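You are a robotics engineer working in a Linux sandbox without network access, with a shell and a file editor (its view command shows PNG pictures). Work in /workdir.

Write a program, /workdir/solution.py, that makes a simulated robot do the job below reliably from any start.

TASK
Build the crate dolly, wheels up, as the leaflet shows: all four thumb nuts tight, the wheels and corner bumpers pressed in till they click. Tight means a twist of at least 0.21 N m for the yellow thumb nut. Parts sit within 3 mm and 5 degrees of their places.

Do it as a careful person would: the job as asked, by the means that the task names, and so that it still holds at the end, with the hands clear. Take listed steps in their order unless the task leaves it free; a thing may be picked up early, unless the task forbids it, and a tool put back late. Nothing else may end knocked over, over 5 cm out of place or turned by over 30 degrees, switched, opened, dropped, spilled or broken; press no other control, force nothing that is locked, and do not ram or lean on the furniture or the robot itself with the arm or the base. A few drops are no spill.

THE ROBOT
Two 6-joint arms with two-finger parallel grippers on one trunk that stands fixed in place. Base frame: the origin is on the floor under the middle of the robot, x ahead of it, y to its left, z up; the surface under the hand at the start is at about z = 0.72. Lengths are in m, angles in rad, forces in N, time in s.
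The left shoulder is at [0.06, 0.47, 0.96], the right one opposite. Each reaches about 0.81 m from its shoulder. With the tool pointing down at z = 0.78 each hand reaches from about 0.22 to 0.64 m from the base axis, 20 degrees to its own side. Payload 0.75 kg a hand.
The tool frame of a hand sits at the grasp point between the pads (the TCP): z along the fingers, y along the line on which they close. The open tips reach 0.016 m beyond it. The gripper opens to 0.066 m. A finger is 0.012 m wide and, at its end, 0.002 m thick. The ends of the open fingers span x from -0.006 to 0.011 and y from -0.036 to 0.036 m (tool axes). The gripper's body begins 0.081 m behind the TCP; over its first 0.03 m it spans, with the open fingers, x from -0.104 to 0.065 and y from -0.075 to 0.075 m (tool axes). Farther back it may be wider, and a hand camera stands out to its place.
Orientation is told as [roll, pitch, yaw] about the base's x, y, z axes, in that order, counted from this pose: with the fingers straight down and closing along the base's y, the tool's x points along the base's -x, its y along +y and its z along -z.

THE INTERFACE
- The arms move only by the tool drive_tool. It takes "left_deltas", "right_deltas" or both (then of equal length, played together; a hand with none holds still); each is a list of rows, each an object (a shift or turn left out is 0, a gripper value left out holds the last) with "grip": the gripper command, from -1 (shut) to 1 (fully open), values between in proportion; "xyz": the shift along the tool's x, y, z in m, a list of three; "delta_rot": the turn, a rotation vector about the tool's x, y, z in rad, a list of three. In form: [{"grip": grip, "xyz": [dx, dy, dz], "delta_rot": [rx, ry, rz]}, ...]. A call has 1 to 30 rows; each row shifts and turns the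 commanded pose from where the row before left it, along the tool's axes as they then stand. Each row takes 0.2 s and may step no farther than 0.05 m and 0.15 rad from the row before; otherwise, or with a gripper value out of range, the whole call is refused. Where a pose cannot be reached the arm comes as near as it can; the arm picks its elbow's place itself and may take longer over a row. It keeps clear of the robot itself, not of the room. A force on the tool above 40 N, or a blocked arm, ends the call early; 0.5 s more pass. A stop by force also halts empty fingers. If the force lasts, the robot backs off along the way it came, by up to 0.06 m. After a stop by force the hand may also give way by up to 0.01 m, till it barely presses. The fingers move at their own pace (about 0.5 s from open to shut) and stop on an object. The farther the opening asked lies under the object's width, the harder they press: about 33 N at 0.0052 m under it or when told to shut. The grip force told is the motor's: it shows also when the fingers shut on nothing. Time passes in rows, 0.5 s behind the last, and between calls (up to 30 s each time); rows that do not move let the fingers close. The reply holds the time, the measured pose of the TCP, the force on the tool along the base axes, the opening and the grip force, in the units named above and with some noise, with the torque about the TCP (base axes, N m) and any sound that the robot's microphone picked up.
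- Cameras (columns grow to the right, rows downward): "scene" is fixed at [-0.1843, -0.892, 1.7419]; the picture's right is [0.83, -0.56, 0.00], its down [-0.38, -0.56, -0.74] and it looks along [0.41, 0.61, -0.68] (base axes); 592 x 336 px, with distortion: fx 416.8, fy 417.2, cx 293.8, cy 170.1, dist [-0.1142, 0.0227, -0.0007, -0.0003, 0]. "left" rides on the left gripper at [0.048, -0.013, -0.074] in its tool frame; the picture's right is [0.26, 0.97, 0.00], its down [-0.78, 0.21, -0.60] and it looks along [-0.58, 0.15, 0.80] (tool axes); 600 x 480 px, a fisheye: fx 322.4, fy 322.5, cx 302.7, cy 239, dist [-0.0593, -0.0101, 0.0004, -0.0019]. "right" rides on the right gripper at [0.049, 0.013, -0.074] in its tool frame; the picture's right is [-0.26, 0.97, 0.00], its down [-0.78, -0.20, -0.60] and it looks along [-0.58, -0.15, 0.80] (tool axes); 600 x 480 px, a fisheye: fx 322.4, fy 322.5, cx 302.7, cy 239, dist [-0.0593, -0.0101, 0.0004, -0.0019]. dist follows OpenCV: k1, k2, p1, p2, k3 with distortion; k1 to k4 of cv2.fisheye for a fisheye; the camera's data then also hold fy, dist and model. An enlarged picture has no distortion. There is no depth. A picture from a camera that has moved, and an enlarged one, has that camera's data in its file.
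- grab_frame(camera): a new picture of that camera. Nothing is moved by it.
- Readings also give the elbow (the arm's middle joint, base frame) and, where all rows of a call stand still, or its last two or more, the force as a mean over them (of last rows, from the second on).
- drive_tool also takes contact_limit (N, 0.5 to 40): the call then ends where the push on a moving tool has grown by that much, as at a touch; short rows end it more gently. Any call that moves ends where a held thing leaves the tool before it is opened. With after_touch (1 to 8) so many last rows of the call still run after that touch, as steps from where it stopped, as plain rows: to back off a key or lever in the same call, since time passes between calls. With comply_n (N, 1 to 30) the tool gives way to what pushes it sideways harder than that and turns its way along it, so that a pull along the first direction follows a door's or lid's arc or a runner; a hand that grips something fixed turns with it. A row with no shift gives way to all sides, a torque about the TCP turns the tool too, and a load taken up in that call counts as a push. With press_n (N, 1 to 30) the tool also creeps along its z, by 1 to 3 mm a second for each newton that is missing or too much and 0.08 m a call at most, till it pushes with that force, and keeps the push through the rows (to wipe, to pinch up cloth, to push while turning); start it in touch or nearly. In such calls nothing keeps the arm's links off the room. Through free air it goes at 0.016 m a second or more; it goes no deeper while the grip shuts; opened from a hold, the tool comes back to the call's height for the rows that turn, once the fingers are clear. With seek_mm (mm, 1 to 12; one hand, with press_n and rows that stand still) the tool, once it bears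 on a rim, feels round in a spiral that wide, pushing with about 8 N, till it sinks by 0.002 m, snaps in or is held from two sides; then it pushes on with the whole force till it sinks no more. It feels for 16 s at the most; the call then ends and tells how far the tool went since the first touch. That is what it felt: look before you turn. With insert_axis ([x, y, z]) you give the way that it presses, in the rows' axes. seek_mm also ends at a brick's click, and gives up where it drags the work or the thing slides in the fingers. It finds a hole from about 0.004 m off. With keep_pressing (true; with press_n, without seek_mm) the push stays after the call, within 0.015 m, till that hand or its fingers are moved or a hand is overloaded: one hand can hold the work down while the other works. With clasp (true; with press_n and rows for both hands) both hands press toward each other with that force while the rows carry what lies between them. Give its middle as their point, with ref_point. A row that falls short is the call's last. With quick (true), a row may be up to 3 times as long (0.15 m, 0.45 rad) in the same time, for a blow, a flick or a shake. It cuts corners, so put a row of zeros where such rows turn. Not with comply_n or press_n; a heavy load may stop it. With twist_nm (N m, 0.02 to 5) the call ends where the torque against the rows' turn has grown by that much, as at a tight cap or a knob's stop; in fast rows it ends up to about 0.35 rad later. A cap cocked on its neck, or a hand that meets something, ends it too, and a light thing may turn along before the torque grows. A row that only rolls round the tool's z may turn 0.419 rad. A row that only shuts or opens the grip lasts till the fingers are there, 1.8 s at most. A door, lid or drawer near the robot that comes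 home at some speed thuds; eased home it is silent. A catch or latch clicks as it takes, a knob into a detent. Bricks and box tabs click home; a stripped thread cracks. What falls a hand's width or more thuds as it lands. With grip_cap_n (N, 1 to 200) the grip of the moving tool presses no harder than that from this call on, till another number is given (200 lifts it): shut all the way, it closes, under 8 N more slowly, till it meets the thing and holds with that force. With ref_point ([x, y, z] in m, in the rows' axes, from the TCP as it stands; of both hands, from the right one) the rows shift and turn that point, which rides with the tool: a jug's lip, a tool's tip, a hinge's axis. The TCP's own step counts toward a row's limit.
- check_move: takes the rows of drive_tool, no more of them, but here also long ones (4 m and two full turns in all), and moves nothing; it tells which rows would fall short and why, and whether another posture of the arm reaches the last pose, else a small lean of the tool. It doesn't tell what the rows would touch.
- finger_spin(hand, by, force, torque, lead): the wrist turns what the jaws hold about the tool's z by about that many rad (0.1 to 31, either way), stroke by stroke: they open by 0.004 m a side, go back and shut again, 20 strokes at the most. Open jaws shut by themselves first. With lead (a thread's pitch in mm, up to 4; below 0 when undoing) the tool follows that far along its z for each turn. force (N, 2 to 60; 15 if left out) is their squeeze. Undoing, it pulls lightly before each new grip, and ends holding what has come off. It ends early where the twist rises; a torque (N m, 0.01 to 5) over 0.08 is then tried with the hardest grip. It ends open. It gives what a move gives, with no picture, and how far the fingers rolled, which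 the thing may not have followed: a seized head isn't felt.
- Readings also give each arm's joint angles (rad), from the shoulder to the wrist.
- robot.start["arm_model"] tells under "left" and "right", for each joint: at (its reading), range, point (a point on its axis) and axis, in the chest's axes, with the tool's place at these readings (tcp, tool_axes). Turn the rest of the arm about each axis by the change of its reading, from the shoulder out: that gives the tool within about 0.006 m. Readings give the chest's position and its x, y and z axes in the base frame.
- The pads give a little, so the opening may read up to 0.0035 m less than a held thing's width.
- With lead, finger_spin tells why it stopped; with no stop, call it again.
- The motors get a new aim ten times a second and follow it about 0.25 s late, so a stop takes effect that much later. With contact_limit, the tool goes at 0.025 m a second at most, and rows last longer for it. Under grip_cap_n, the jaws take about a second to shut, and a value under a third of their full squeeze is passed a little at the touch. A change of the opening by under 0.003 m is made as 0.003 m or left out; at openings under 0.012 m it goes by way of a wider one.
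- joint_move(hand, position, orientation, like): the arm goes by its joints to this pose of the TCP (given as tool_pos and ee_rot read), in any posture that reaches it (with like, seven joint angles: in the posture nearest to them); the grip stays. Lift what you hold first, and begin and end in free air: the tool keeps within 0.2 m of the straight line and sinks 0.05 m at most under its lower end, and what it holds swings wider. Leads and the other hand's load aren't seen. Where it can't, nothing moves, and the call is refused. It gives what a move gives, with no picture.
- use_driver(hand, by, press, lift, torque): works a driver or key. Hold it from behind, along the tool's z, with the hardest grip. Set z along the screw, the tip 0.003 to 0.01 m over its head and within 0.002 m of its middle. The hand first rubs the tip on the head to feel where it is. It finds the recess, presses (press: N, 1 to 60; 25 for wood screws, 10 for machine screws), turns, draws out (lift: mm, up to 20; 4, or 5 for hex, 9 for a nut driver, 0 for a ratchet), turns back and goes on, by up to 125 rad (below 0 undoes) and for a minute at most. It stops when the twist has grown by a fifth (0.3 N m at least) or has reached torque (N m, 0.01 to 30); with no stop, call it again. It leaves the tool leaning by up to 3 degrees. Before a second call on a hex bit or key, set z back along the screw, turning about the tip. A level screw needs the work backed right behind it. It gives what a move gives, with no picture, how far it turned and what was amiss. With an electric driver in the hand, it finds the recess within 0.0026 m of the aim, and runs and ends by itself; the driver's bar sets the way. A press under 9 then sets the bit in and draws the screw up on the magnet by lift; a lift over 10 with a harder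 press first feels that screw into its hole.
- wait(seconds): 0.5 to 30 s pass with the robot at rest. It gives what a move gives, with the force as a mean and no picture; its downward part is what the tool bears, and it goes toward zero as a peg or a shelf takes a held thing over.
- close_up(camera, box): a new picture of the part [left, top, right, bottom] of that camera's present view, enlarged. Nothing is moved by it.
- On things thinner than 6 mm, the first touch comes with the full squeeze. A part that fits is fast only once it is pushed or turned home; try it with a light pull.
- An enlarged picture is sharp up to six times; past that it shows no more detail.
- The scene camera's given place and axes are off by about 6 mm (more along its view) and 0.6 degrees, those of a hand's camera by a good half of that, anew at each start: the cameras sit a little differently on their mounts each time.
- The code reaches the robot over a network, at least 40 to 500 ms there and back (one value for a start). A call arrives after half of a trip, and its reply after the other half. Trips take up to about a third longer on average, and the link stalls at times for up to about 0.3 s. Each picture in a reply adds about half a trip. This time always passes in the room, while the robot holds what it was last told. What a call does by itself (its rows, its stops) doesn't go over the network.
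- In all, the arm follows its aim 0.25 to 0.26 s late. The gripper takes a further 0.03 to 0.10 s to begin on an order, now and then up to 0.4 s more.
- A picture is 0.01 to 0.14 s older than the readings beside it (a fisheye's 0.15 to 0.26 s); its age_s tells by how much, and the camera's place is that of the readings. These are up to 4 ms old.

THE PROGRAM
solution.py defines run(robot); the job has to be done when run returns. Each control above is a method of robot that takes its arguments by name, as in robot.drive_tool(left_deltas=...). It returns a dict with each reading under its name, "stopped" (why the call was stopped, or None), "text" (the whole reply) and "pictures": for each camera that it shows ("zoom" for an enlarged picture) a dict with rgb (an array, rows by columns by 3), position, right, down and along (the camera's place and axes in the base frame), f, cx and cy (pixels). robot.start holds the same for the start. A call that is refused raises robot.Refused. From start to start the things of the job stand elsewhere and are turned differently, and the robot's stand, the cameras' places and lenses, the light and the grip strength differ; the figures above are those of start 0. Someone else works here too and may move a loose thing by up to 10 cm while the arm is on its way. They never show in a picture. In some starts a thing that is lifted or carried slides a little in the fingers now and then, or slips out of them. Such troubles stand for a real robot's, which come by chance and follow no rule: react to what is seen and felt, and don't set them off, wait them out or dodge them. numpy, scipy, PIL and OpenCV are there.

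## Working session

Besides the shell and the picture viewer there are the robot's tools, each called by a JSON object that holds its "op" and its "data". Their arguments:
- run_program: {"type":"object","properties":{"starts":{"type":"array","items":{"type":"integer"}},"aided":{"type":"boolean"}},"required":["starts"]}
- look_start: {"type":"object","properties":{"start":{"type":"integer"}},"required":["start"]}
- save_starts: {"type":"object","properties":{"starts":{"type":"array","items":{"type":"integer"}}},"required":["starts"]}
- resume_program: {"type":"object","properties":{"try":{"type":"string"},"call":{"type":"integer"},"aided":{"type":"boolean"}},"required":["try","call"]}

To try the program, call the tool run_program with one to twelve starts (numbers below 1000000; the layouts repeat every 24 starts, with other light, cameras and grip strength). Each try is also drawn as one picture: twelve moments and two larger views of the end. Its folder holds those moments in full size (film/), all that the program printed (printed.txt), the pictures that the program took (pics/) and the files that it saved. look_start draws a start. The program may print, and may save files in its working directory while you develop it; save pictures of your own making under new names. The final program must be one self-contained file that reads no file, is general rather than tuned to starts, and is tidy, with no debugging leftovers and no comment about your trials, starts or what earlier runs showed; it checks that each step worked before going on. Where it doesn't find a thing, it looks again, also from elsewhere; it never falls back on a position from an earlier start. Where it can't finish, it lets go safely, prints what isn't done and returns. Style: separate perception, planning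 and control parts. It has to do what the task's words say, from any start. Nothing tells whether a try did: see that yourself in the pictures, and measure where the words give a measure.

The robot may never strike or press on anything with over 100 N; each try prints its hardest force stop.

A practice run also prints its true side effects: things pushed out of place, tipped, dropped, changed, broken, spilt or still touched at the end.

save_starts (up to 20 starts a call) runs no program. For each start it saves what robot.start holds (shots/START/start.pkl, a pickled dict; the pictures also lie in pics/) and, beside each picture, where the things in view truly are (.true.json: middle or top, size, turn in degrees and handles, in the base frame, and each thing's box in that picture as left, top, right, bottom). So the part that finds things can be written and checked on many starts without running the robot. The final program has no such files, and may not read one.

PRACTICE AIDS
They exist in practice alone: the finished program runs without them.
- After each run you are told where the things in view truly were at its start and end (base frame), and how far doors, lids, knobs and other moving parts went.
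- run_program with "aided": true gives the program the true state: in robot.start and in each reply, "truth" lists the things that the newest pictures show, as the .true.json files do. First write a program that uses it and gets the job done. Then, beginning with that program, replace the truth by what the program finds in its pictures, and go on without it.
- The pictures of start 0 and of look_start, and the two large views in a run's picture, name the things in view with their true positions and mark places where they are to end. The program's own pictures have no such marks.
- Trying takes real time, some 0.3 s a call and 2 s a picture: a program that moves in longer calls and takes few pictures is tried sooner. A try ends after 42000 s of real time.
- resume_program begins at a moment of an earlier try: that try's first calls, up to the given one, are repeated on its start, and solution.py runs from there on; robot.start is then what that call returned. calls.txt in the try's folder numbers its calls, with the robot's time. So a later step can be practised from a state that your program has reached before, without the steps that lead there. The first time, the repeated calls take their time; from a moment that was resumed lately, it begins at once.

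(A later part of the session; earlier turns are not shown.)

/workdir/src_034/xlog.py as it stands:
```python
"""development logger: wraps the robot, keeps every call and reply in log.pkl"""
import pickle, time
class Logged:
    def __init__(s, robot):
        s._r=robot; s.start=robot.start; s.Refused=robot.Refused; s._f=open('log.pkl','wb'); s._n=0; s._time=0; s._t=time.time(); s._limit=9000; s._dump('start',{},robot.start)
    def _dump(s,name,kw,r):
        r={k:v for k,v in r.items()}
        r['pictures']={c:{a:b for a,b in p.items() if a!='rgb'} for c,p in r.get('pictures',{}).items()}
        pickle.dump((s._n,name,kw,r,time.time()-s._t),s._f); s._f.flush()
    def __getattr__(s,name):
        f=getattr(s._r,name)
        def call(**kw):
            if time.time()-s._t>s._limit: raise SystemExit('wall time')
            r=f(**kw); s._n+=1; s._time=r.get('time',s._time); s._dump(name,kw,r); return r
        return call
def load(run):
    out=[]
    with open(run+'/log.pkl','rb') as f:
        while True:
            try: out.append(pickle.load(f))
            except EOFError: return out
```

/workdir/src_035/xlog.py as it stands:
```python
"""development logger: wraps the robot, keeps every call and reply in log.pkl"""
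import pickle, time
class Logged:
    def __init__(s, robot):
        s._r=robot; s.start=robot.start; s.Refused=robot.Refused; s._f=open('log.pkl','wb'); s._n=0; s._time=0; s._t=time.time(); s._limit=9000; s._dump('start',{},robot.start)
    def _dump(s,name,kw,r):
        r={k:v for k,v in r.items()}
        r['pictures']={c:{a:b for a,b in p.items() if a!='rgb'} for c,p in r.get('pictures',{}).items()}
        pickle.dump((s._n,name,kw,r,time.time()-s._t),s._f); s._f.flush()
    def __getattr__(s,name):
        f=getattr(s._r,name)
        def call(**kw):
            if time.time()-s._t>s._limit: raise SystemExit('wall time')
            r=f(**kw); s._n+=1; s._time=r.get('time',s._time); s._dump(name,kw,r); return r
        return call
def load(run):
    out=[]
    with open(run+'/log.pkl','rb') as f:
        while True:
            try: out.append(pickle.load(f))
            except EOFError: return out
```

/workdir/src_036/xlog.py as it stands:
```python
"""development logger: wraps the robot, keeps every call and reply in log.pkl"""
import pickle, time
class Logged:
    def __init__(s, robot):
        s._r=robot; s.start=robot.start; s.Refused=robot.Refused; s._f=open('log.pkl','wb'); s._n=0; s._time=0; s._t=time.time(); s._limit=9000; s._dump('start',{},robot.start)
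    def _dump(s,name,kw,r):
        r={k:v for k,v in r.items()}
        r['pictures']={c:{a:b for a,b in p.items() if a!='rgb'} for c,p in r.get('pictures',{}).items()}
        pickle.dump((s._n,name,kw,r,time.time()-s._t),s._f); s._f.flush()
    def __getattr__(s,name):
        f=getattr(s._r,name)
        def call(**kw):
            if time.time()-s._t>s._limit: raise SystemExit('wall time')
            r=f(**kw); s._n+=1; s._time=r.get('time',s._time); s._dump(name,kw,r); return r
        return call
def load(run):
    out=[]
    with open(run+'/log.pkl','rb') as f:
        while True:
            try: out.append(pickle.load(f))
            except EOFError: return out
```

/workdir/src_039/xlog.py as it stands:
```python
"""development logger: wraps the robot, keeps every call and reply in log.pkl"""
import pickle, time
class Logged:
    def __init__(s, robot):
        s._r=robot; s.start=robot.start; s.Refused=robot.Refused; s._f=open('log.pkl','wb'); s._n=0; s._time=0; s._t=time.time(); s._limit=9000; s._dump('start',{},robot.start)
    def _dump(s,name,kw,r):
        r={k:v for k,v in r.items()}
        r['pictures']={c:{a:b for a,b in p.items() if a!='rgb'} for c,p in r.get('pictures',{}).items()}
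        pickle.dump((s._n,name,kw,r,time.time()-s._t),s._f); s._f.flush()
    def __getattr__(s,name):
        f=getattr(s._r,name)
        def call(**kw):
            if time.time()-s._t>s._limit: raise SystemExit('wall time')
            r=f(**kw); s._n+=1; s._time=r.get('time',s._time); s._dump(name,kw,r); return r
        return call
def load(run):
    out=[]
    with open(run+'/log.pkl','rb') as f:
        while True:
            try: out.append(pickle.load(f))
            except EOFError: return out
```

{"op": "run_program", "data": {"starts": [165,166,167,168,169,170,171,172,173,174,175,176]}}

```text
start 165: the program ran to its end; ended at 2171 s after 1358 calls; force stops 0; side effects: none; picture: runs/039_start165/film.png
truly, at the start (base frame, m): dolly brace middle [0.357, 0.142, 0.74], turned -90.0 degrees; dolly brace middle [0.357, -0.202, 0.74], turned -90.0 degrees; wheel fork middle [0.466, 0.228, 0.747], turned -90.0 degrees; wheel fork middle [0.593, 0.228, 0.747], turned -90.0 degrees; wheel fork middle [0.465, -0.288, 0.747], turned -90.0 degrees; wheel fork middle [0.63, -0.279, 0.747], turned -78.0 degrees; yellow thumb nut middle [0.295, 0.215, 0.728], turned -80.0 degrees; dolly wheel middle [0.302, 0.158, 0.739], turned 84.0 degrees; corner bumper middle [0.45, 0.331, 0.736], turned 144.0 degrees; yellow thumb nut middle [0.38, 0.386, 0.734], turned -78.0 degrees; dolly wheel middle [0.657, 0.294, 0.745], turned 104.0 degrees; corner bumper middle [0.558, 0.306, 0.736], turned -151.0 degrees; yellow thumb nut middle [0.427, -0.355, 0.734], turned -90.0 degrees; dolly wheel middle [0.507, -0.358, 0.751], turned -90.0 degrees; corner bumper middle [0.676, -0.439, 0.734], turned -50.0 degrees; yellow thumb nut middle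 [0.354, -0.484, 0.728], turned -172.0 degrees
truly, at the end (base frame, m): dolly brace middle [0.597, -0.028, 0.746], turned -90.0 degrees; dolly brace middle [0.466, -0.028, 0.746], turned -90.0 degrees; wheel fork middle [0.467, 0.077, 0.771], turned 180.0 degrees; wheel fork middle [0.598, 0.078, 0.771], turned 180.0 degrees; wheel fork middle [0.466, -0.135, 0.771], turned 0.0 degrees; wheel fork middle [0.598, -0.135, 0.771], turned 0.0 degrees; yellow thumb nut middle [0.598, 0.043, 0.761], turned 168.0 degrees; dolly wheel middle [0.467, 0.106, 0.784], turned 180.0 degrees; corner bumper middle [0.644, 0.158, 0.753], turned -5.0 degrees; yellow thumb nut middle [0.466, 0.043, 0.761], turned -137.0 degrees; dolly wheel middle [0.598, 0.106, 0.784], turned 180.0 degrees; corner bumper middle [0.42, 0.158, 0.753], turned 165.0 degrees; yellow thumb nut middle [0.597, -0.101, 0.761], turned 55.0 degrees; dolly wheel middle [0.598, -0.163, 0.784], turned 0.0 degrees; corner bumper middle [0.419, -0.216, 0.753], turned -82.0 degrees; yellow thumb nut middle [0.465, -0.101, 0.761], turned -49.0 degrees
The dolly is built.
The far left nut was tightened with 0.57 N m.
The far right nut was tightened with 0.50 N m.
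The near left nut was tightened with 0.49 N m.
The near right nut was tightened with 0.55 N m.
Setback (1 x): the wheel is no longer there.
Setback (1 x): the bumper has slid too far in the hand.

start 166: the program ran to its end; ended at 2329 s after 1352 calls; force stops 0; side effects: none; picture: runs/039_start166/film.png
truly, at the start (base frame, m): dolly brace middle [0.357, 0.092, 0.74], turned -90.0 degrees; dolly brace middle [0.357, -0.252, 0.74], turned -90.0 degrees; wheel fork middle [0.466, 0.21, 0.747], turned 9.0 degrees; wheel fork middle [0.638, 0.169, 0.747], turned -93.0 degrees; wheel fork middle [0.465, -0.338, 0.747], turned -90.0 degrees; wheel fork middle [0.592, -0.338, 0.747], turned -90.0 degrees; yellow thumb nut middle [0.512, 0.372, 0.728], turned -94.0 degrees; dolly wheel middle [0.584, 0.392, 0.739], turned 80.0 degrees; corner bumper middle [0.388, 0.382, 0.73], turned -5.0 degrees; yellow thumb nut middle [0.325, 0.289, 0.734], turned -70.0 degrees; dolly wheel middle [0.654, 0.289, 0.745], turned -97.0 degrees; corner bumper middle [0.597, 0.313, 0.736], turned -90.0 degrees; yellow thumb nut middle [0.427, -0.405, 0.734], turned -90.0 degrees; dolly wheel middle [0.507, -0.408, 0.751], turned -90.0 degrees; corner bumper middle [0.496, -0.532, 0.73], turned -136.0 degrees; yellow thumb nut middle [0.372, -0.439, 0.734], turned 111.0 degrees
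truly, at the end (base frame, m): dolly brace middle [0.598, -0.08, 0.746], turned -90.0 degrees; dolly brace middle [0.466, -0.081, 0.746], turned -90.0 degrees; wheel fork middle [0.598, 0.026, 0.771], turned -180.0 degrees; wheel fork middle [0.466, 0.025, 0.771], turned -180.0 degrees; wheel fork middle [0.598, -0.186, 0.771], turned 0.0 degrees; wheel fork middle [0.466, -0.188, 0.771], turned 0.0 degrees; yellow thumb nut middle [0.598, -0.009, 0.761], turned -130.0 degrees; dolly wheel middle [0.466, 0.054, 0.784], turned 180.0 degrees; corner bumper middle [0.42, 0.106, 0.753], turned -144.0 degrees; yellow thumb nut middle [0.466, -0.009, 0.761], turned -174.0 degrees; dolly wheel middle [0.598, 0.054, 0.784], turned 180.0 degrees; corner bumper middle [0.644, 0.106, 0.753], turned -149.0 degrees; yellow thumb nut middle [0.597, -0.153, 0.761], turned 32.0 degrees; dolly wheel middle [0.598, -0.215, 0.784], turned -180.0 degrees; corner bumper middle [0.643, -0.268, 0.753], turned 91.0 degrees; yellow thumb nut middle [0.465, -0.153, 0.761], turned -145.0 degrees
The dolly is built.
The far left nut was tightened with 0.48 N m.
The far right nut was tightened with 0.46 N m.
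The near left nut was tightened with 0.47 N m.
The near right nut was tightened with 0.51 N m.
Setback (1 x): the bumper has slid too far in the hand.

start 167: the program ran to its end; ended at 2088 s after 1299 calls; force stops 0; side effects: none; picture: runs/039_start167/film.png
truly, at the start (base frame, m): dolly brace middle [0.357, 0.142, 0.74], turned -90.0 degrees; dolly brace middle [0.357, -0.202, 0.74], turned -90.0 degrees; wheel fork middle [0.331, 0.356, 0.747], turned 86.0 degrees; wheel fork middle [0.592, 0.228, 0.747], turned -90.0 degrees; wheel fork middle [0.465, -0.288, 0.747], turned -90.0 degrees; wheel fork middle [0.61, -0.27, 0.747], turned 103.0 degrees; yellow thumb nut middle [0.443, 0.45, 0.728], turned 170.0 degrees; dolly wheel middle [0.542, 0.459, 0.739], turned 84.0 degrees; corner bumper middle [0.464, 0.291, 0.736], turned 41.0 degrees; yellow thumb nut middle [0.413, 0.226, 0.734], turned 58.0 degrees; dolly wheel middle [0.556, 0.342, 0.745], turned 171.0 degrees; corner bumper middle [0.65, 0.362, 0.736], turned -76.0 degrees; yellow thumb nut middle [0.443, -0.338, 0.734], turned -31.0 degrees; dolly wheel middle [0.549, -0.36, 0.745], turned -90.0 degrees; corner bumper middle [0.529, -0.482, 0.73], turned -2.0 degrees; yellow thumb nut middle [0.394, -0.404, 0.734], turned 32.0 degrees
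truly, at the end (base frame, m): dolly brace middle [0.596, -0.029, 0.746], turned -90.0 degrees; dolly brace middle [0.464, -0.029, 0.746], turned -90.0 degrees; wheel fork middle [0.463, 0.077, 0.771], turned -180.0 degrees; wheel fork middle [0.595, 0.078, 0.771], turned -180.0 degrees; wheel fork middle [0.597, -0.135, 0.771], turned 0.0 degrees; wheel fork middle [0.465, -0.136, 0.771], turned 0.0 degrees; yellow thumb nut middle [0.463, 0.043, 0.761], turned -71.0 degrees; dolly wheel middle [0.463, 0.106, 0.784], turned -180.0 degrees; corner bumper middle [0.64, 0.159, 0.753], turned -92.0 degrees; yellow thumb nut middle [0.595, 0.044, 0.761], turned -20.0 degrees; dolly wheel middle [0.595, 0.106, 0.784], turned -180.0 degrees; corner bumper middle [0.416, 0.157, 0.753], turned 12.0 degrees; yellow thumb nut middle [0.596, -0.1, 0.761], turned 161.0 degrees; dolly wheel middle [0.597, -0.164, 0.784], turned -180.0 degrees; corner bumper middle [0.643, -0.215, 0.753], turned 99.0 degrees; yellow thumb nut middle [0.464, -0.101, 0.761], turned 101.0 degrees
The dolly is built.
The far left nut was tightened with 0.45 N m.
The far right nut was tightened with 0.45 N m.
The near left nut was tightened with 0.49 N m.
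The near right nut was tightened with 0.56 N m.
Setback (1 x): the fork is no longer there.

start 168: the program ran to its end; ended at 1814 s after 1216 calls; force stops 0; side effects: none; picture: runs/039_start168/film.png
truly, at the start (base frame, m): dolly brace middle [0.307, 0.142, 0.74], turned -90.0 degrees; dolly brace middle [0.307, -0.202, 0.74], turned -90.0 degrees; wheel fork middle [0.416, 0.228, 0.747], turned -90.0 degrees; wheel fork middle [0.543, 0.228, 0.747], turned -90.0 degrees; wheel fork middle [0.415, -0.288, 0.747], turned -90.0 degrees; wheel fork middle [0.542, -0.288, 0.747], turned -90.0 degrees; yellow thumb nut middle [0.249, 0.135, 0.728], turned 79.0 degrees; dolly wheel middle [0.541, 0.473, 0.739], turned 72.0 degrees; corner bumper middle [0.436, 0.355, 0.736], turned -78.0 degrees; yellow thumb nut middle [0.456, 0.426, 0.728], turned 94.0 degrees; dolly wheel middle [0.61, 0.34, 0.745], turned -20.0 degrees; corner bumper middle [0.547, 0.363, 0.736], turned -90.0 degrees; yellow thumb nut middle [0.377, -0.355, 0.734], turned -90.0 degrees; dolly wheel middle [0.457, -0.358, 0.751], turned -90.0 degrees; corner bumper middle [0.395, -0.44, 0.736], turned 124.0 degrees; yellow thumb nut middle [0.295, -0.425, 0.734], turned 108.0 degrees
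truly, at the end (base frame, m): dolly brace middle [0.55, -0.032, 0.746], turned -90.0 degrees; dolly brace middle [0.417, -0.033, 0.746], turned -90.0 degrees; wheel fork middle [0.418, 0.074, 0.771], turned 180.0 degrees; wheel fork middle [0.55, 0.074, 0.771], turned 180.0 degrees; wheel fork middle [0.418, -0.139, 0.771], turned 0.0 degrees; wheel fork middle [0.55, -0.139, 0.771], turned 0.0 degrees; yellow thumb nut middle [0.55, 0.04, 0.761], turned 38.0 degrees; dolly wheel middle [0.418, 0.102, 0.784], turned 180.0 degrees; corner bumper middle [0.372, 0.155, 0.753], turned -112.0 degrees; yellow thumb nut middle [0.418, 0.04, 0.761], turned -30.0 degrees; dolly wheel middle [0.55, 0.103, 0.784], turned -180.0 degrees; corner bumper middle [0.596, 0.155, 0.753], turned 134.0 degrees; yellow thumb nut middle [0.417, -0.104, 0.761], turned 42.0 degrees; dolly wheel middle [0.55, -0.167, 0.784], turned -1.0 degrees; corner bumper middle [0.595, -0.219, 0.753], turned -100.0 degrees; yellow thumb nut middle [0.549, -0.104, 0.761], turned -132.0 degrees
The dolly is built.
The far left nut was tightened with 0.54 N m.
The far right nut was tightened with 0.48 N m.
The near left nut was tightened with 0.52 N m.
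The near right nut was tightened with 0.50 N m.
Setback (1 x): the nut lies otherwise than it seemed.

start 169: the program ran to its end; ended at 2152 s after 1226 calls; force stops 0; side effects: none; picture: runs/039_start169/film.png
truly, at the start (base frame, m): dolly brace middle [0.307, 0.092, 0.74], turned -90.0 degrees; dolly brace middle [0.307, -0.252, 0.74], turned -90.0 degrees; wheel fork middle [0.415, 0.178, 0.747], turned -90.0 degrees; wheel fork middle [0.542, 0.178, 0.747], turned -90.0 degrees; wheel fork middle [0.415, -0.338, 0.747], turned -90.0 degrees; wheel fork middle [0.542, -0.338, 0.747], turned -90.0 degrees; yellow thumb nut middle [0.401, 0.243, 0.734], turned 26.0 degrees; dolly wheel middle [0.57, 0.423, 0.739], turned 91.0 degrees; corner bumper middle [0.337, 0.352, 0.734], turned -52.0 degrees; yellow thumb nut middle [0.318, 0.298, 0.734], turned 89.0 degrees; dolly wheel middle [0.606, 0.255, 0.745], turned -88.0 degrees; yellow thumb nut middle [0.377, -0.405, 0.734], turned -90.0 degrees; dolly wheel middle [0.457, -0.408, 0.751], turned -90.0 degrees; corner bumper middle [0.603, -0.524, 0.73], turned -42.0 degrees; yellow thumb nut middle [0.545, -0.529, 0.728], turned 175.0 degrees; dolly wheel middle [0.546, -0.395, 0.745], turned 179.0 degrees
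truly, at the end (base frame, m): dolly brace middle [0.548, -0.077, 0.746], turned -90.0 degrees; dolly brace middle [0.416, -0.077, 0.746], turned -90.0 degrees; wheel fork middle [0.416, 0.029, 0.771], turned -180.0 degrees; wheel fork middle [0.548, 0.029, 0.771], turned 179.0 degrees; wheel fork middle [0.416, -0.184, 0.771], turned 0.0 degrees; wheel fork middle [0.548, -0.183, 0.771], turned 0.0 degrees; yellow thumb nut middle [0.416, -0.005, 0.761], turned -81.0 degrees; dolly wheel middle [0.416, 0.058, 0.784], turned -180.0 degrees; corner bumper middle [0.37, 0.11, 0.753], turned -52.0 degrees; yellow thumb nut middle [0.548, -0.005, 0.761], turned -66.0 degrees; dolly wheel middle [0.548, 0.058, 0.784], turned 180.0 degrees; corner bumper middle [0.594, 0.11, 0.753], turned -179.0 degrees; yellow thumb nut middle [0.416, -0.149, 0.761], turned -168.0 degrees; dolly wheel middle [0.548, -0.212, 0.784], turned 0.0 degrees; corner bumper middle [0.594, -0.264, 0.753], turned -177.0 degrees; yellow thumb nut middle [0.548, -0.149, 0.761], turned -94.0 degrees
The dolly is built.
The far left nut was tightened with 0.49 N m.
The far right nut was tightened with 0.47 N m.
The near left nut was tightened with 0.50 N m.
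The near right nut was tightened with 0.46 N m.
Setback (1 x): stopped in row 25 (left hand): the held thing left the tool.
Setback (1 x): the deck has crept out of reach.

start 170: the program ran to its end; ended at 2573 s after 1283 calls; force stops 0; side effects: none; picture: runs/039_start170/film.png
truly, at the start (base frame, m): dolly brace middle [0.307, 0.142, 0.74], turned -90.0 degrees; dolly brace middle [0.307, -0.202, 0.74], turned -90.0 degrees; wheel fork middle [0.399, 0.307, 0.747], turned 176.0 degrees; wheel fork middle [0.542, 0.228, 0.747], turned -90.0 degrees; wheel fork middle [0.415, -0.288, 0.747], turned -90.0 degrees; wheel fork middle [0.542, -0.288, 0.747], turned -90.0 degrees; yellow thumb nut middle [0.471, 0.346, 0.734], turned 111.0 degrees; dolly wheel middle [0.487, 0.439, 0.739], turned -55.0 degrees; corner bumper middle [0.295, 0.389, 0.736], turned 38.0 degrees; yellow thumb nut middle [0.452, 0.28, 0.734], turned -9.0 degrees; dolly wheel middle [0.547, 0.298, 0.751], turned -90.0 degrees; corner bumper middle [0.547, 0.363, 0.736], turned -90.0 degrees; yellow thumb nut middle [0.377, -0.355, 0.734], turned -90.0 degrees; dolly wheel middle [0.457, -0.358, 0.751], turned -90.0 degrees; corner bumper middle [0.457, -0.485, 0.73], turned -59.0 degrees; yellow thumb nut middle [0.377, -0.42, 0.734], turned -90.0 degrees
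truly, at the end (base frame, m): dolly brace middle [0.548, -0.032, 0.746], turned -90.0 degrees; dolly brace middle [0.416, -0.032, 0.746], turned -90.0 degrees; wheel fork middle [0.548, 0.074, 0.771], turned -180.0 degrees; wheel fork middle [0.415, 0.074, 0.771], turned -180.0 degrees; wheel fork middle [0.548, -0.139, 0.771], turned 0.0 degrees; wheel fork middle [0.416, -0.139, 0.771], turned 0.0 degrees; yellow thumb nut middle [0.416, 0.04, 0.761], turned 173.0 degrees; dolly wheel middle [0.415, 0.102, 0.784], turned -180.0 degrees; corner bumper middle [0.37, 0.155, 0.753], turned -5.0 degrees; yellow thumb nut middle [0.548, 0.04, 0.761], turned 164.0 degrees; dolly wheel middle [0.548, 0.103, 0.784], turned -180.0 degrees; corner bumper middle [0.594, 0.155, 0.753], turned 167.0 degrees; yellow thumb nut middle [0.416, -0.104, 0.761], turned 27.0 degrees; dolly wheel middle [0.548, -0.167, 0.784], turned -180.0 degrees; corner bumper middle [0.594, -0.219, 0.753], turned 119.0 degrees; yellow thumb nut middle [0.548, -0.104, 0.761], turned 166.0 degrees
The dolly is built.
The far left nut was tightened with 0.51 N m.
The far right nut was tightened with 0.50 N m.
The near left nut was tightened with 0.52 N m.
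The near right nut was tightened with 0.49 N m.

start 171: the program ran to its end; ended at 2569 s after 1567 calls; force stops 2, the hardest at 61 N; side effects: none; picture: runs/039_start171/film.png
truly, at the start (base frame, m): dolly brace middle [0.357, 0.192, 0.74], turned -90.0 degrees; dolly brace middle [0.357, -0.152, 0.74], turned -90.0 degrees; wheel fork middle [0.465, 0.32, 0.747], turned 17.0 degrees; wheel fork middle [0.593, 0.278, 0.747], turned -90.0 degrees; wheel fork middle [0.465, -0.238, 0.747], turned -90.0 degrees; wheel fork middle [0.632, -0.248, 0.747], turned -80.0 degrees; yellow thumb nut middle [0.548, 0.519, 0.728], turned 76.0 degrees; dolly wheel middle [0.464, 0.417, 0.745], turned 83.0 degrees; corner bumper middle [0.467, 0.498, 0.73], turned -68.0 degrees; yellow thumb nut middle [0.523, 0.428, 0.734], turned 78.0 degrees; dolly wheel middle [0.595, 0.358, 0.745], turned 167.0 degrees; corner bumper middle [0.597, 0.413, 0.736], turned -90.0 degrees; yellow thumb nut middle [0.427, -0.305, 0.734], turned -90.0 degrees; dolly wheel middle [0.507, -0.308, 0.751], turned -90.0 degrees; corner bumper middle [0.413, -0.392, 0.736], turned -114.0 degrees; yellow thumb nut middle [0.671, -0.387, 0.731], turned -89.0 degrees
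truly, at the end (base frame, m): dolly brace middle [0.467, 0.02, 0.746], turned -90.0 degrees; dolly brace middle [0.598, 0.019, 0.746], turned -90.0 degrees; wheel fork middle [0.6, 0.126, 0.771], turned 180.0 degrees; wheel fork middle [0.468, 0.127, 0.771], turned 180.0 degrees; wheel fork middle [0.598, -0.087, 0.771], turned 0.0 degrees; wheel fork middle [0.467, -0.086, 0.771], turned 0.0 degrees; yellow thumb nut middle [0.467, 0.092, 0.761], turned -137.0 degrees; dolly wheel middle [0.6, 0.155, 0.784], turned 180.0 degrees; corner bumper middle [0.422, 0.208, 0.753], turned -114.0 degrees; yellow thumb nut middle [0.599, 0.092, 0.761], turned 130.0 degrees; dolly wheel middle [0.468, 0.155, 0.784], turned 180.0 degrees; corner bumper middle [0.646, 0.206, 0.753], turned -165.0 degrees; yellow thumb nut middle [0.598, -0.052, 0.761], turned 129.0 degrees; dolly wheel middle [0.598, -0.115, 0.784], turned 180.0 degrees; corner bumper middle [0.644, -0.168, 0.753], turned -38.0 degrees; yellow thumb nut middle [0.466, -0.052, 0.761], turned -157.0 degrees
The dolly is built.
The far left nut was tightened with 0.49 N m.
The far right nut was tightened with 0.49 N m.
The near left nut was tightened with 0.51 N m.
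The near right nut was tightened with 0.46 N m.
Setback (1 x): stopped in row 5 (right hand): the held thing left the tool.
Setback (7 x): the brace lies otherwise than it seemed.
Setback (1 x): stopped in row 1 (right hand): the force on the tool passed its limit at 61 N (the readings are from after the stop).
Setback (1 x): stopped in row 2 (right hand): the force on the tool passed its limit at 40 N (the readings are from after the stop).

start 172: the program ran to its end; ended at 3743 s after 2067 calls; force stops 0; side effects: none; picture: runs/039_start172/film.png
truly, at the start (base frame, m): dolly brace middle [0.307, 0.192, 0.74], turned -90.0 degrees; dolly brace middle [0.307, -0.152, 0.74], turned -90.0 degrees; wheel fork middle [0.424, 0.295, 0.747], turned 12.0 degrees; wheel fork middle [0.543, 0.278, 0.747], turned -90.0 degrees; wheel fork middle [0.415, -0.238, 0.747], turned -90.0 degrees; wheel fork middle [0.542, -0.238, 0.747], turned -90.0 degrees; yellow thumb nut middle [0.333, 0.521, 0.728], turned 113.0 degrees; dolly wheel middle [0.282, 0.436, 0.745], turned 131.0 degrees; corner bumper middle [0.503, 0.506, 0.73], turned 13.0 degrees; yellow thumb nut middle [0.354, 0.45, 0.728], turned 78.0 degrees; dolly wheel middle [0.505, 0.391, 0.745], turned 116.0 degrees; corner bumper middle [0.607, 0.405, 0.736], turned -158.0 degrees; yellow thumb nut middle [0.377, -0.305, 0.734], turned -90.0 degrees; dolly wheel middle [0.429, -0.304, 0.745], turned -79.0 degrees; corner bumper middle [0.436, -0.422, 0.73], turned 65.0 degrees; yellow thumb nut middle [0.515, -0.337, 0.734], turned 171.0 degrees
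truly, at the end (base frame, m): dolly brace middle [0.417, 0.019, 0.746], turned -90.0 degrees; dolly brace middle [0.55, 0.018, 0.746], turned -90.0 degrees; wheel fork middle [0.55, 0.125, 0.771], turned 180.0 degrees; wheel fork middle [0.418, 0.125, 0.771], turned 180.0 degrees; wheel fork middle [0.417, -0.087, 0.771], turned 0.0 degrees; wheel fork middle [0.55, -0.087, 0.771], turned 0.0 degrees; yellow thumb nut middle [0.417, 0.091, 0.761], turned 30.0 degrees; dolly wheel middle [0.418, 0.154, 0.784], turned 180.0 degrees; corner bumper middle [0.503, 0.506, 0.73], turned 13.0 degrees; yellow thumb nut middle [0.549, 0.091, 0.761], turned -48.0 degrees; dolly wheel middle [0.55, 0.153, 0.784], turned 180.0 degrees; corner bumper middle [0.609, 0.404, 0.736], turned -158.0 degrees; yellow thumb nut middle [0.549, -0.053, 0.761], turned 159.0 degrees; dolly wheel middle [0.55, -0.115, 0.784], turned 180.0 degrees; corner bumper middle [0.436, -0.422, 0.73], turned 65.0 degrees; yellow thumb nut middle [0.417, -0.053, 0.761], turned -120.0 degrees
Not done: far left bumper, far right bumper, near left bumper, near right wheel, near right bumper
The far left nut was tightened with 0.50 N m.
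The far right nut was tightened with 0.51 N m.
The near left nut was tightened with 0.55 N m.
The near right nut was tightened with 0.46 N m.
Setback (1 x): stopped in row 14 (right hand): the held thing left the tool.
Setback (1 x): stopped in row 8 (right hand): the held thing left the tool.

start 173: the program ran to its end; ended at 2283 s after 1453 calls; force stops 0; side effects: none; picture: runs/039_start173/film.png
truly, at the start (base frame, m): dolly brace middle [0.407, 0.192, 0.74], turned -90.0 degrees; dolly brace middle [0.407, -0.152, 0.74], turned -90.0 degrees; wheel fork middle [0.515, 0.278, 0.747], turned -90.0 degrees; wheel fork middle [0.642, 0.278, 0.747], turned -90.0 degrees; wheel fork middle [0.515, -0.238, 0.747], turned -90.0 degrees; wheel fork middle [0.642, -0.238, 0.747], turned -90.0 degrees; yellow thumb nut middle [0.388, 0.487, 0.728], turned -164.0 degrees; dolly wheel middle [0.486, 0.464, 0.739], turned 5.0 degrees; corner bumper middle [0.5, 0.408, 0.736], turned -1.0 degrees; yellow thumb nut middle [0.634, 0.494, 0.728], turned 96.0 degrees; dolly wheel middle [0.691, 0.34, 0.745], turned 10.0 degrees; corner bumper middle [0.674, 0.414, 0.736], turned -180.0 degrees; yellow thumb nut middle [0.499, -0.313, 0.734], turned -145.0 degrees; dolly wheel middle [0.557, -0.308, 0.751], turned -90.0 degrees; corner bumper middle [0.729, -0.433, 0.73], turned 81.0 degrees; yellow thumb nut middle [0.391, -0.382, 0.734], turned -8.0 degrees
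truly, at the end (base frame, m): dolly brace middle [0.515, 0.018, 0.746], turned -90.0 degrees; dolly brace middle [0.647, 0.018, 0.746], turned -90.0 degrees; wheel fork middle [0.648, 0.125, 0.771], turned 180.0 degrees; wheel fork middle [0.515, 0.125, 0.771], turned 180.0 degrees; wheel fork middle [0.515, -0.088, 0.771], turned 0.0 degrees; wheel fork middle [0.647, -0.087, 0.771], turned 0.0 degrees; yellow thumb nut middle [0.515, 0.091, 0.761], turned -107.0 degrees; dolly wheel middle [0.515, 0.154, 0.784], turned 180.0 degrees; corner bumper middle [0.693, 0.206, 0.753], turned -123.0 degrees; yellow thumb nut middle [0.647, 0.091, 0.761], turned 59.0 degrees; dolly wheel middle [0.648, 0.154, 0.784], turned -180.0 degrees; corner bumper middle [0.469, 0.206, 0.753], turned -76.0 degrees; yellow thumb nut middle [0.514, -0.053, 0.761], turned -43.0 degrees; dolly wheel middle [0.647, -0.116, 0.784], turned 0.0 degrees; corner bumper middle [0.468, -0.168, 0.753], turned 156.0 degrees; yellow thumb nut middle [0.646, -0.053, 0.761], turned -129.0 degrees
The dolly is built.
The far left nut was tightened with 0.53 N m.
The far right nut was tightened with 0.55 N m.
The near left nut was tightened with 0.49 N m.
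The near right nut was tightened with 0.53 N m.
Setback (1 x): the deck has crept out of reach.
Setback (1 x): stopped in row 13 (left hand): the held thing left the tool.

start 174: the program ran to its end; ended at 1725 s after 1109 calls; force stops 1, the hardest at 40 N; side effects: none; picture: runs/039_start174/film.png
truly, at the start (base frame, m): dolly brace middle [0.357, 0.042, 0.74], turned -90.0 degrees; dolly brace middle [0.357, -0.302, 0.74], turned -90.0 degrees; wheel fork middle [0.465, 0.128, 0.747], turned -90.0 degrees; wheel fork middle [0.592, 0.128, 0.747], turned -90.0 degrees; wheel fork middle [0.475, -0.401, 0.747], turned 88.0 degrees; wheel fork middle [0.592, -0.388, 0.747], turned -90.0 degrees; yellow thumb nut middle [0.369, 0.256, 0.734], turned 127.0 degrees; dolly wheel middle [0.437, 0.307, 0.739], turned 94.0 degrees; corner bumper middle [0.535, 0.343, 0.73], turned -173.0 degrees; yellow thumb nut middle [0.301, 0.106, 0.728], turned -121.0 degrees; dolly wheel middle [0.597, 0.198, 0.751], turned -90.0 degrees; corner bumper middle [0.62, 0.267, 0.736], turned -64.0 degrees; yellow thumb nut middle [0.427, -0.455, 0.734], turned -90.0 degrees; dolly wheel middle [0.507, -0.458, 0.751], turned -90.0 degrees; corner bumper middle [0.651, -0.532, 0.736], turned 112.0 degrees; yellow thumb nut middle [0.515, -0.579, 0.728], turned -114.0 degrees
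truly, at the end (base frame, m): dolly brace middle [0.467, -0.13, 0.746], turned -90.0 degrees; dolly brace middle [0.599, -0.131, 0.746], turned -90.0 degrees; wheel fork middle [0.468, -0.024, 0.771], turned 180.0 degrees; wheel fork middle [0.6, -0.024, 0.771], turned 180.0 degrees; wheel fork middle [0.466, -0.237, 0.771], turned 0.0 degrees; wheel fork middle [0.599, -0.237, 0.771], turned 0.0 degrees; yellow thumb nut middle [0.467, -0.058, 0.761], turned -14.0 degrees; dolly wheel middle [0.468, 0.005, 0.784], turned -180.0 degrees; corner bumper middle [0.422, 0.057, 0.753], turned 96.0 degrees; yellow thumb nut middle [0.599, -0.059, 0.761], turned -35.0 degrees; dolly wheel middle [0.6, 0.004, 0.784], turned -180.0 degrees; corner bumper middle [0.646, 0.056, 0.753], turned -118.0 degrees; yellow thumb nut middle [0.598, -0.203, 0.761], turned -137.0 degrees; dolly wheel middle [0.598, -0.265, 0.784], turned 0.0 degrees; corner bumper middle [0.42, -0.317, 0.753], turned -67.0 degrees; yellow thumb nut middle [0.466, -0.202, 0.761], turned -84.0 degrees
The dolly is built.
The far left nut was tightened with 0.57 N m.
The far right nut was tightened with 0.54 N m.
The near left nut was tightened with 0.45 N m.
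The near right nut was tightened with 0.51 N m.
Setback (1 x): stopped in row 8 (left hand): the force on the tool passed its limit at 40 N (the readings are from after the stop).

start 175: the program ran to its end; ended at 2133 s after 1242 calls; force stops 0; side effects: none; picture: runs/039_start175/film.png
truly, at the start (base frame, m): dolly brace middle [0.357, 0.192, 0.74], turned -90.0 degrees; dolly brace middle [0.357, -0.152, 0.74], turned -90.0 degrees; wheel fork middle [0.478, 0.486, 0.741], turned -87.0 degrees; wheel fork middle [0.637, 0.258, 0.747], turned -90.0 degrees; wheel fork middle [0.47, -0.222, 0.747], turned -104.0 degrees; wheel fork middle [0.592, -0.238, 0.747], turned -90.0 degrees; yellow thumb nut middle [0.293, 0.08, 0.728], turned 54.0 degrees; dolly wheel middle [0.434, 0.364, 0.745], turned -110.0 degrees; corner bumper middle [0.451, 0.286, 0.736], turned -113.0 degrees; yellow thumb nut middle [0.296, 0.211, 0.728], turned 114.0 degrees; dolly wheel middle [0.597, 0.348, 0.751], turned -90.0 degrees; corner bumper middle [0.664, 0.332, 0.736], turned 86.0 degrees; yellow thumb nut middle [0.427, -0.305, 0.734], turned -90.0 degrees; dolly wheel middle [0.507, -0.308, 0.751], turned -90.0 degrees; corner bumper middle [0.336, -0.375, 0.736], turned 3.0 degrees; yellow thumb nut middle [0.416, -0.395, 0.734], turned 46.0 degrees
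truly, at the end (base frame, m): dolly brace middle [0.466, 0.021, 0.746], turned -90.0 degrees; dolly brace middle [0.598, 0.02, 0.746], turned -90.0 degrees; wheel fork middle [0.598, 0.128, 0.771], turned 180.0 degrees; wheel fork middle [0.466, 0.128, 0.771], turned 180.0 degrees; wheel fork middle [0.598, -0.087, 0.771], turned 0.0 degrees; wheel fork middle [0.466, -0.087, 0.771], turned 0.0 degrees; yellow thumb nut middle [0.598, 0.092, 0.761], turned -133.0 degrees; dolly wheel middle [0.466, 0.156, 0.784], turned 180.0 degrees; corner bumper middle [0.644, 0.207, 0.753], turned -123.0 degrees; yellow thumb nut middle [0.466, 0.093, 0.761], turned 65.0 degrees; dolly wheel middle [0.598, 0.156, 0.784], turned 180.0 degrees; corner bumper middle [0.42, 0.208, 0.753], turned -155.0 degrees; yellow thumb nut middle [0.597, -0.052, 0.761], turned 9.0 degrees; dolly wheel middle [0.598, -0.115, 0.784], turned 0.0 degrees; corner bumper middle [0.419, -0.166, 0.753], turned 139.0 degrees; yellow thumb nut middle [0.465, -0.051, 0.761], turned -124.0 degrees
The dolly is built.
The far left nut was tightened with 0.50 N m.
The far right nut was tightened with 0.45 N m.
The near left nut was tightened with 0.57 N m.
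The near right nut was tightened with 0.39 N m.
Setback (1 x): stopped in row 4 (left hand): the held thing left the tool.
Setback (1 x): the fork is no longer there.

start 176: the program ran to its end; ended at 1263 s after 581 calls; force stops 0; side effects: none; picture: runs/039_start176/film.png
truly, at the start (base frame, m): dolly brace middle [0.357, 0.092, 0.74], turned -90.0 degrees; dolly brace middle [0.357, -0.252, 0.74], turned -90.0 degrees; wheel fork middle [0.465, 0.178, 0.747], turned -90.0 degrees; wheel fork middle [0.604, 0.18, 0.747], turned 81.0 degrees; wheel fork middle [0.465, -0.338, 0.747], turned -90.0 degrees; wheel fork middle [0.601, -0.339, 0.747], turned 84.0 degrees; yellow thumb nut middle [0.646, 0.397, 0.728], turned -13.0 degrees; dolly wheel middle [0.51, 0.305, 0.745], turned -168.0 degrees; corner bumper middle [0.574, 0.412, 0.73], turned 60.0 degrees; yellow thumb nut middle [0.403, 0.305, 0.734], turned -116.0 degrees; dolly wheel middle [0.656, 0.273, 0.745], turned 71.0 degrees; corner bumper middle [0.597, 0.313, 0.736], turned -90.0 degrees; yellow thumb nut middle [0.427, -0.405, 0.734], turned -90.0 degrees; dolly wheel middle [0.507, -0.408, 0.751], turned -90.0 degrees; corner bumper middle [0.539, -0.507, 0.735], turned 172.0 degrees; yellow thumb nut middle [0.336, -0.508, 0.731], turned 143.0 degrees
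truly, at the end (base frame, m): dolly brace middle [0.392, 0.045, 0.736], turned -90.0 degrees; dolly brace middle [0.47, -0.12, 0.746], turned -92.0 degrees; wheel fork middle [0.422, 0.249, 0.747], turned -90.0 degrees; wheel fork middle [0.547, 0.208, 0.747], turned 82.0 degrees; wheel fork middle [0.518, -0.25, 0.768], turned 178.0 degrees; wheel fork middle [0.46, -0.464, 0.747], turned -90.0 degrees; yellow thumb nut middle [0.646, 0.397, 0.728], turned -13.0 degrees; dolly wheel middle [0.51, 0.305, 0.745], turned -168.0 degrees; corner bumper middle [0.574, 0.412, 0.73], turned 60.0 degrees; yellow thumb nut middle [0.403, 0.305, 0.734], turned -116.0 degrees; dolly wheel middle [0.656, 0.273, 0.745], turned 71.0 degrees; corner bumper middle [0.597, 0.313, 0.736], turned -90.0 degrees; yellow thumb nut middle [0.427, -0.405, 0.734], turned -90.0 degrees; dolly wheel middle [0.507, -0.408, 0.751], turned -90.0 degrees; corner bumper middle [0.539, -0.507, 0.735], turned 172.0 degrees; yellow thumb nut middle [0.336, -0.508, 0.731], turned 144.0 degrees
Not done: far brace, far left fork, far left nut, far left wheel, far left bumper, far right fork, far right nut, far right wheel, far right bumper, near left fork, near left nut, near left wheel, near left bumper, near right fork, near right nut, near right wheel, near right bumper
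Setback (1 x): stopped in row 7 (right hand): the held thing left the tool.
Setback (2 x): the brace lies otherwise than it seemed.
Setback (1 x): the fork is no longer there.
Setback (1 x): the fingers did not close on the brace.
```

```bash
cd /workdir; ls; ls runs | tail -20; ls runs/039_start172 runs/039_start176; cat runs/039_start172/printed.txt; echo ------; cat runs/039_start176/printed.txt; echo -----; cat runs/039_start171/printed.txt; echo ----; cat runs/039_start174/printed.txt
```

```text
build.py
pics
runs
shots
solution.py
src
src_018
src_020
src_021
src_022
src_022b
src_023
src_024
src_025
src_027
src_034
src_035
src_036
src_039
src_old
start0
tmp
038_start122
038_start123
038_start124
038_start131
038_start144
038_start94
038_start97
038_start98
039_start165
039_start166
039_start167
039_start168
039_start169
039_start170
039_start171
039_start172
039_start173
039_start174
039_start175
039_start176
runs/039_start172:
calls.txt
film
film.png
pics
printed.txt
solution.py

runs/039_start176:
calls.txt
film
film.png
pics
printed.txt
solution.py
Not done: far left bumper, far right bumper, near left bumper, near right wheel, near right bumper
The far left nut was tightened with 0.50 N m.
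The far right nut was tightened with 0.51 N m.
The near left nut was tightened with 0.55 N m.
The near right nut was tightened with 0.46 N m.
Setback (1 x): stopped in row 14 (right hand): the held thing left the tool.
Setback (1 x): stopped in row 8 (right hand): the held thing left the tool.
------
Not done: far brace, far left fork, far left nut, far left wheel, far left bumper, far right fork, far right nut, far right wheel, far right bumper, near left fork, near left nut, near left wheel, near left bumper, near right fork, near right nut, near right wheel, near right bumper
Setback (1 x): stopped in row 7 (right hand): the held thing left the tool.
Setback (2 x): the brace lies otherwise than it seemed.
Setback (1 x): the fork is no longer there.
Setback (1 x): the fingers did not close on the brace.
-----
The dolly is built.
The far left nut was tightened with 0.49 N m.
The far right nut was tightened with 0.49 N m.
The near left nut was tightened with 0.51 N m.
The near right nut was tightened with 0.46 N m.
Setback (1 x): stopped in row 5 (right hand): the held thing left the tool.
Setback (7 x): the brace lies otherwise than it seemed.
Setback (1 x): stopped in row 1 (right hand): the force on the tool passed its limit at 61 N (the readings are from after the stop).
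Setback (1 x): stopped in row 2 (right hand): the force on the tool passed its limit at 40 N (the readings are from after the stop).
----
The dolly is built.
The far left nut was tightened with 0.57 N m.
The far right nut was tightened with 0.54 N m.
The near left nut was tightened with 0.45 N m.
The near right nut was tightened with 0.51 N m.
Setback (1 x): stopped in row 8 (left hand): the force on the tool passed its limit at 40 N (the readings are from after the stop).
```

View /workdir/runs/039_start172/film.png

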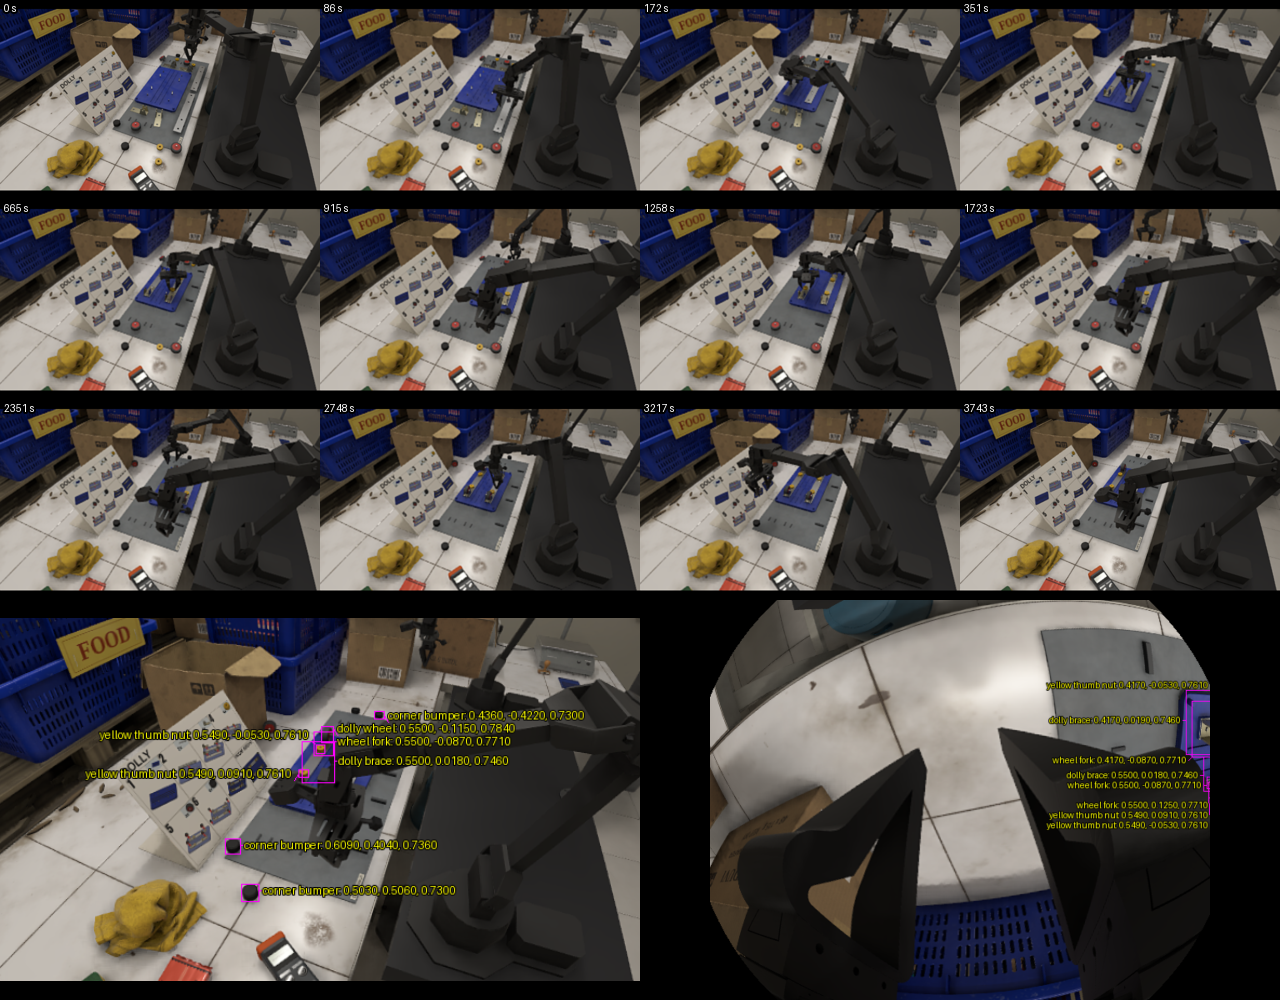

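```bash
cd /workdir; ls runs/039_start172/film; ls runs/039_start172/pics | wc -l; grep -n "left the tool" runs/039_start172/calls.txt | cut -c1-250; head -5 runs/039_start172/calls.txt | cut -c1-250; ls runs/039_start172/pics | grep scene | grep png | tr '\n' ' '; cat tmp/t_zoom.py; cat tmp/mont.py
```

```text
00_0s.png
01_86s.png
02_172s.png
03_351s.png
04_665s.png
05_915s.png
06_1258s.png
07_1723s.png
08_2351s.png
09_2748s.png
10_3217s.png
11_3743s.png
1268
1 1.1 s joint_move
2 2.0 s joint_move
3 6.2 s drive_tool
4 8.8 s drive_tool
5 9.0 s grab_frame
000_scene.png import sys,glob,cv2,numpy as np
sys.path.insert(0,'/workdir/src'); sys.path.insert(0,'/workdir/tmp')
from xlog import load
from mont import montage
def pics(run):
    d='/workdir/runs/'+run; log=load(d); fs=sorted(glob.glob(d+'/pics/*.png'),key=lambda f:int(f.split('/')[-1].split('_')[0]))[3:]
    ns=[n for n,name,kw,r,t in log if name in('grab_frame','close_up')]
    return dict(zip(ns,fs))
if __name__=='__main__':
    P=pics(sys.argv[1]); box=[int(v) for v in sys.argv[2].split(',')]
    ns=[int(a) for a in sys.argv[3:]]
    montage([cv2.imread(P[n])[box[1]:box[3],box[0]:box[2]] for n in ns],'/workdir/tmp/a.png',min(3,len(ns)),400,[str(n) for n in ns])
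import sys,cv2,glob,numpy as np,os
def montage(fs,out,cols=4,size=400,labels=None):
    ims=[]
    for k,f in enumerate(fs):
        i=cv2.imread(f) if isinstance(f,str) else f
        s=size/max(i.shape[:2]); i=cv2.resize(i,None,fx=s,fy=s,interpolation=cv2.INTER_AREA if s<1 else cv2.INTER_CUBIC)
        o=np.zeros((size,size,3),np.uint8); o[:i.shape[0],:i.shape[1]]=i[:size,:size]
        lab=labels[k] if labels else (os.path.basename(f)[:-4] if isinstance(f,str) else str(k))
        cv2.putText(o,lab,(3,14),0,0.5,(0,255,0),1); ims.append(o)
    while len(ims)%cols: ims.append(np.zeros_like(ims[0]))
    cv2.imwrite(out,np.vstack([np.hstack(ims[i:i+cols]) for i in range(0,len(ims),cols)]))
if __name__=='__main__':
    run=glob.glob(f'/workdir/runs/{sys.argv[1]}*')[0]
    ns=[]
    for a in sys.argv[4:]:
        ns+= list(range(int(a.split('-')[0]),int(a.split('-')[1])+1)) if '-' in a else [int(a)]
    fs=[f for n in ns for f in sorted(glob.glob(f'{run}/pics/{n:03d}_*.png'))]
    montage(fs,'/workdir/tmp/a.png',int(sys.argv[2]),int(sys.argv[3]))
```

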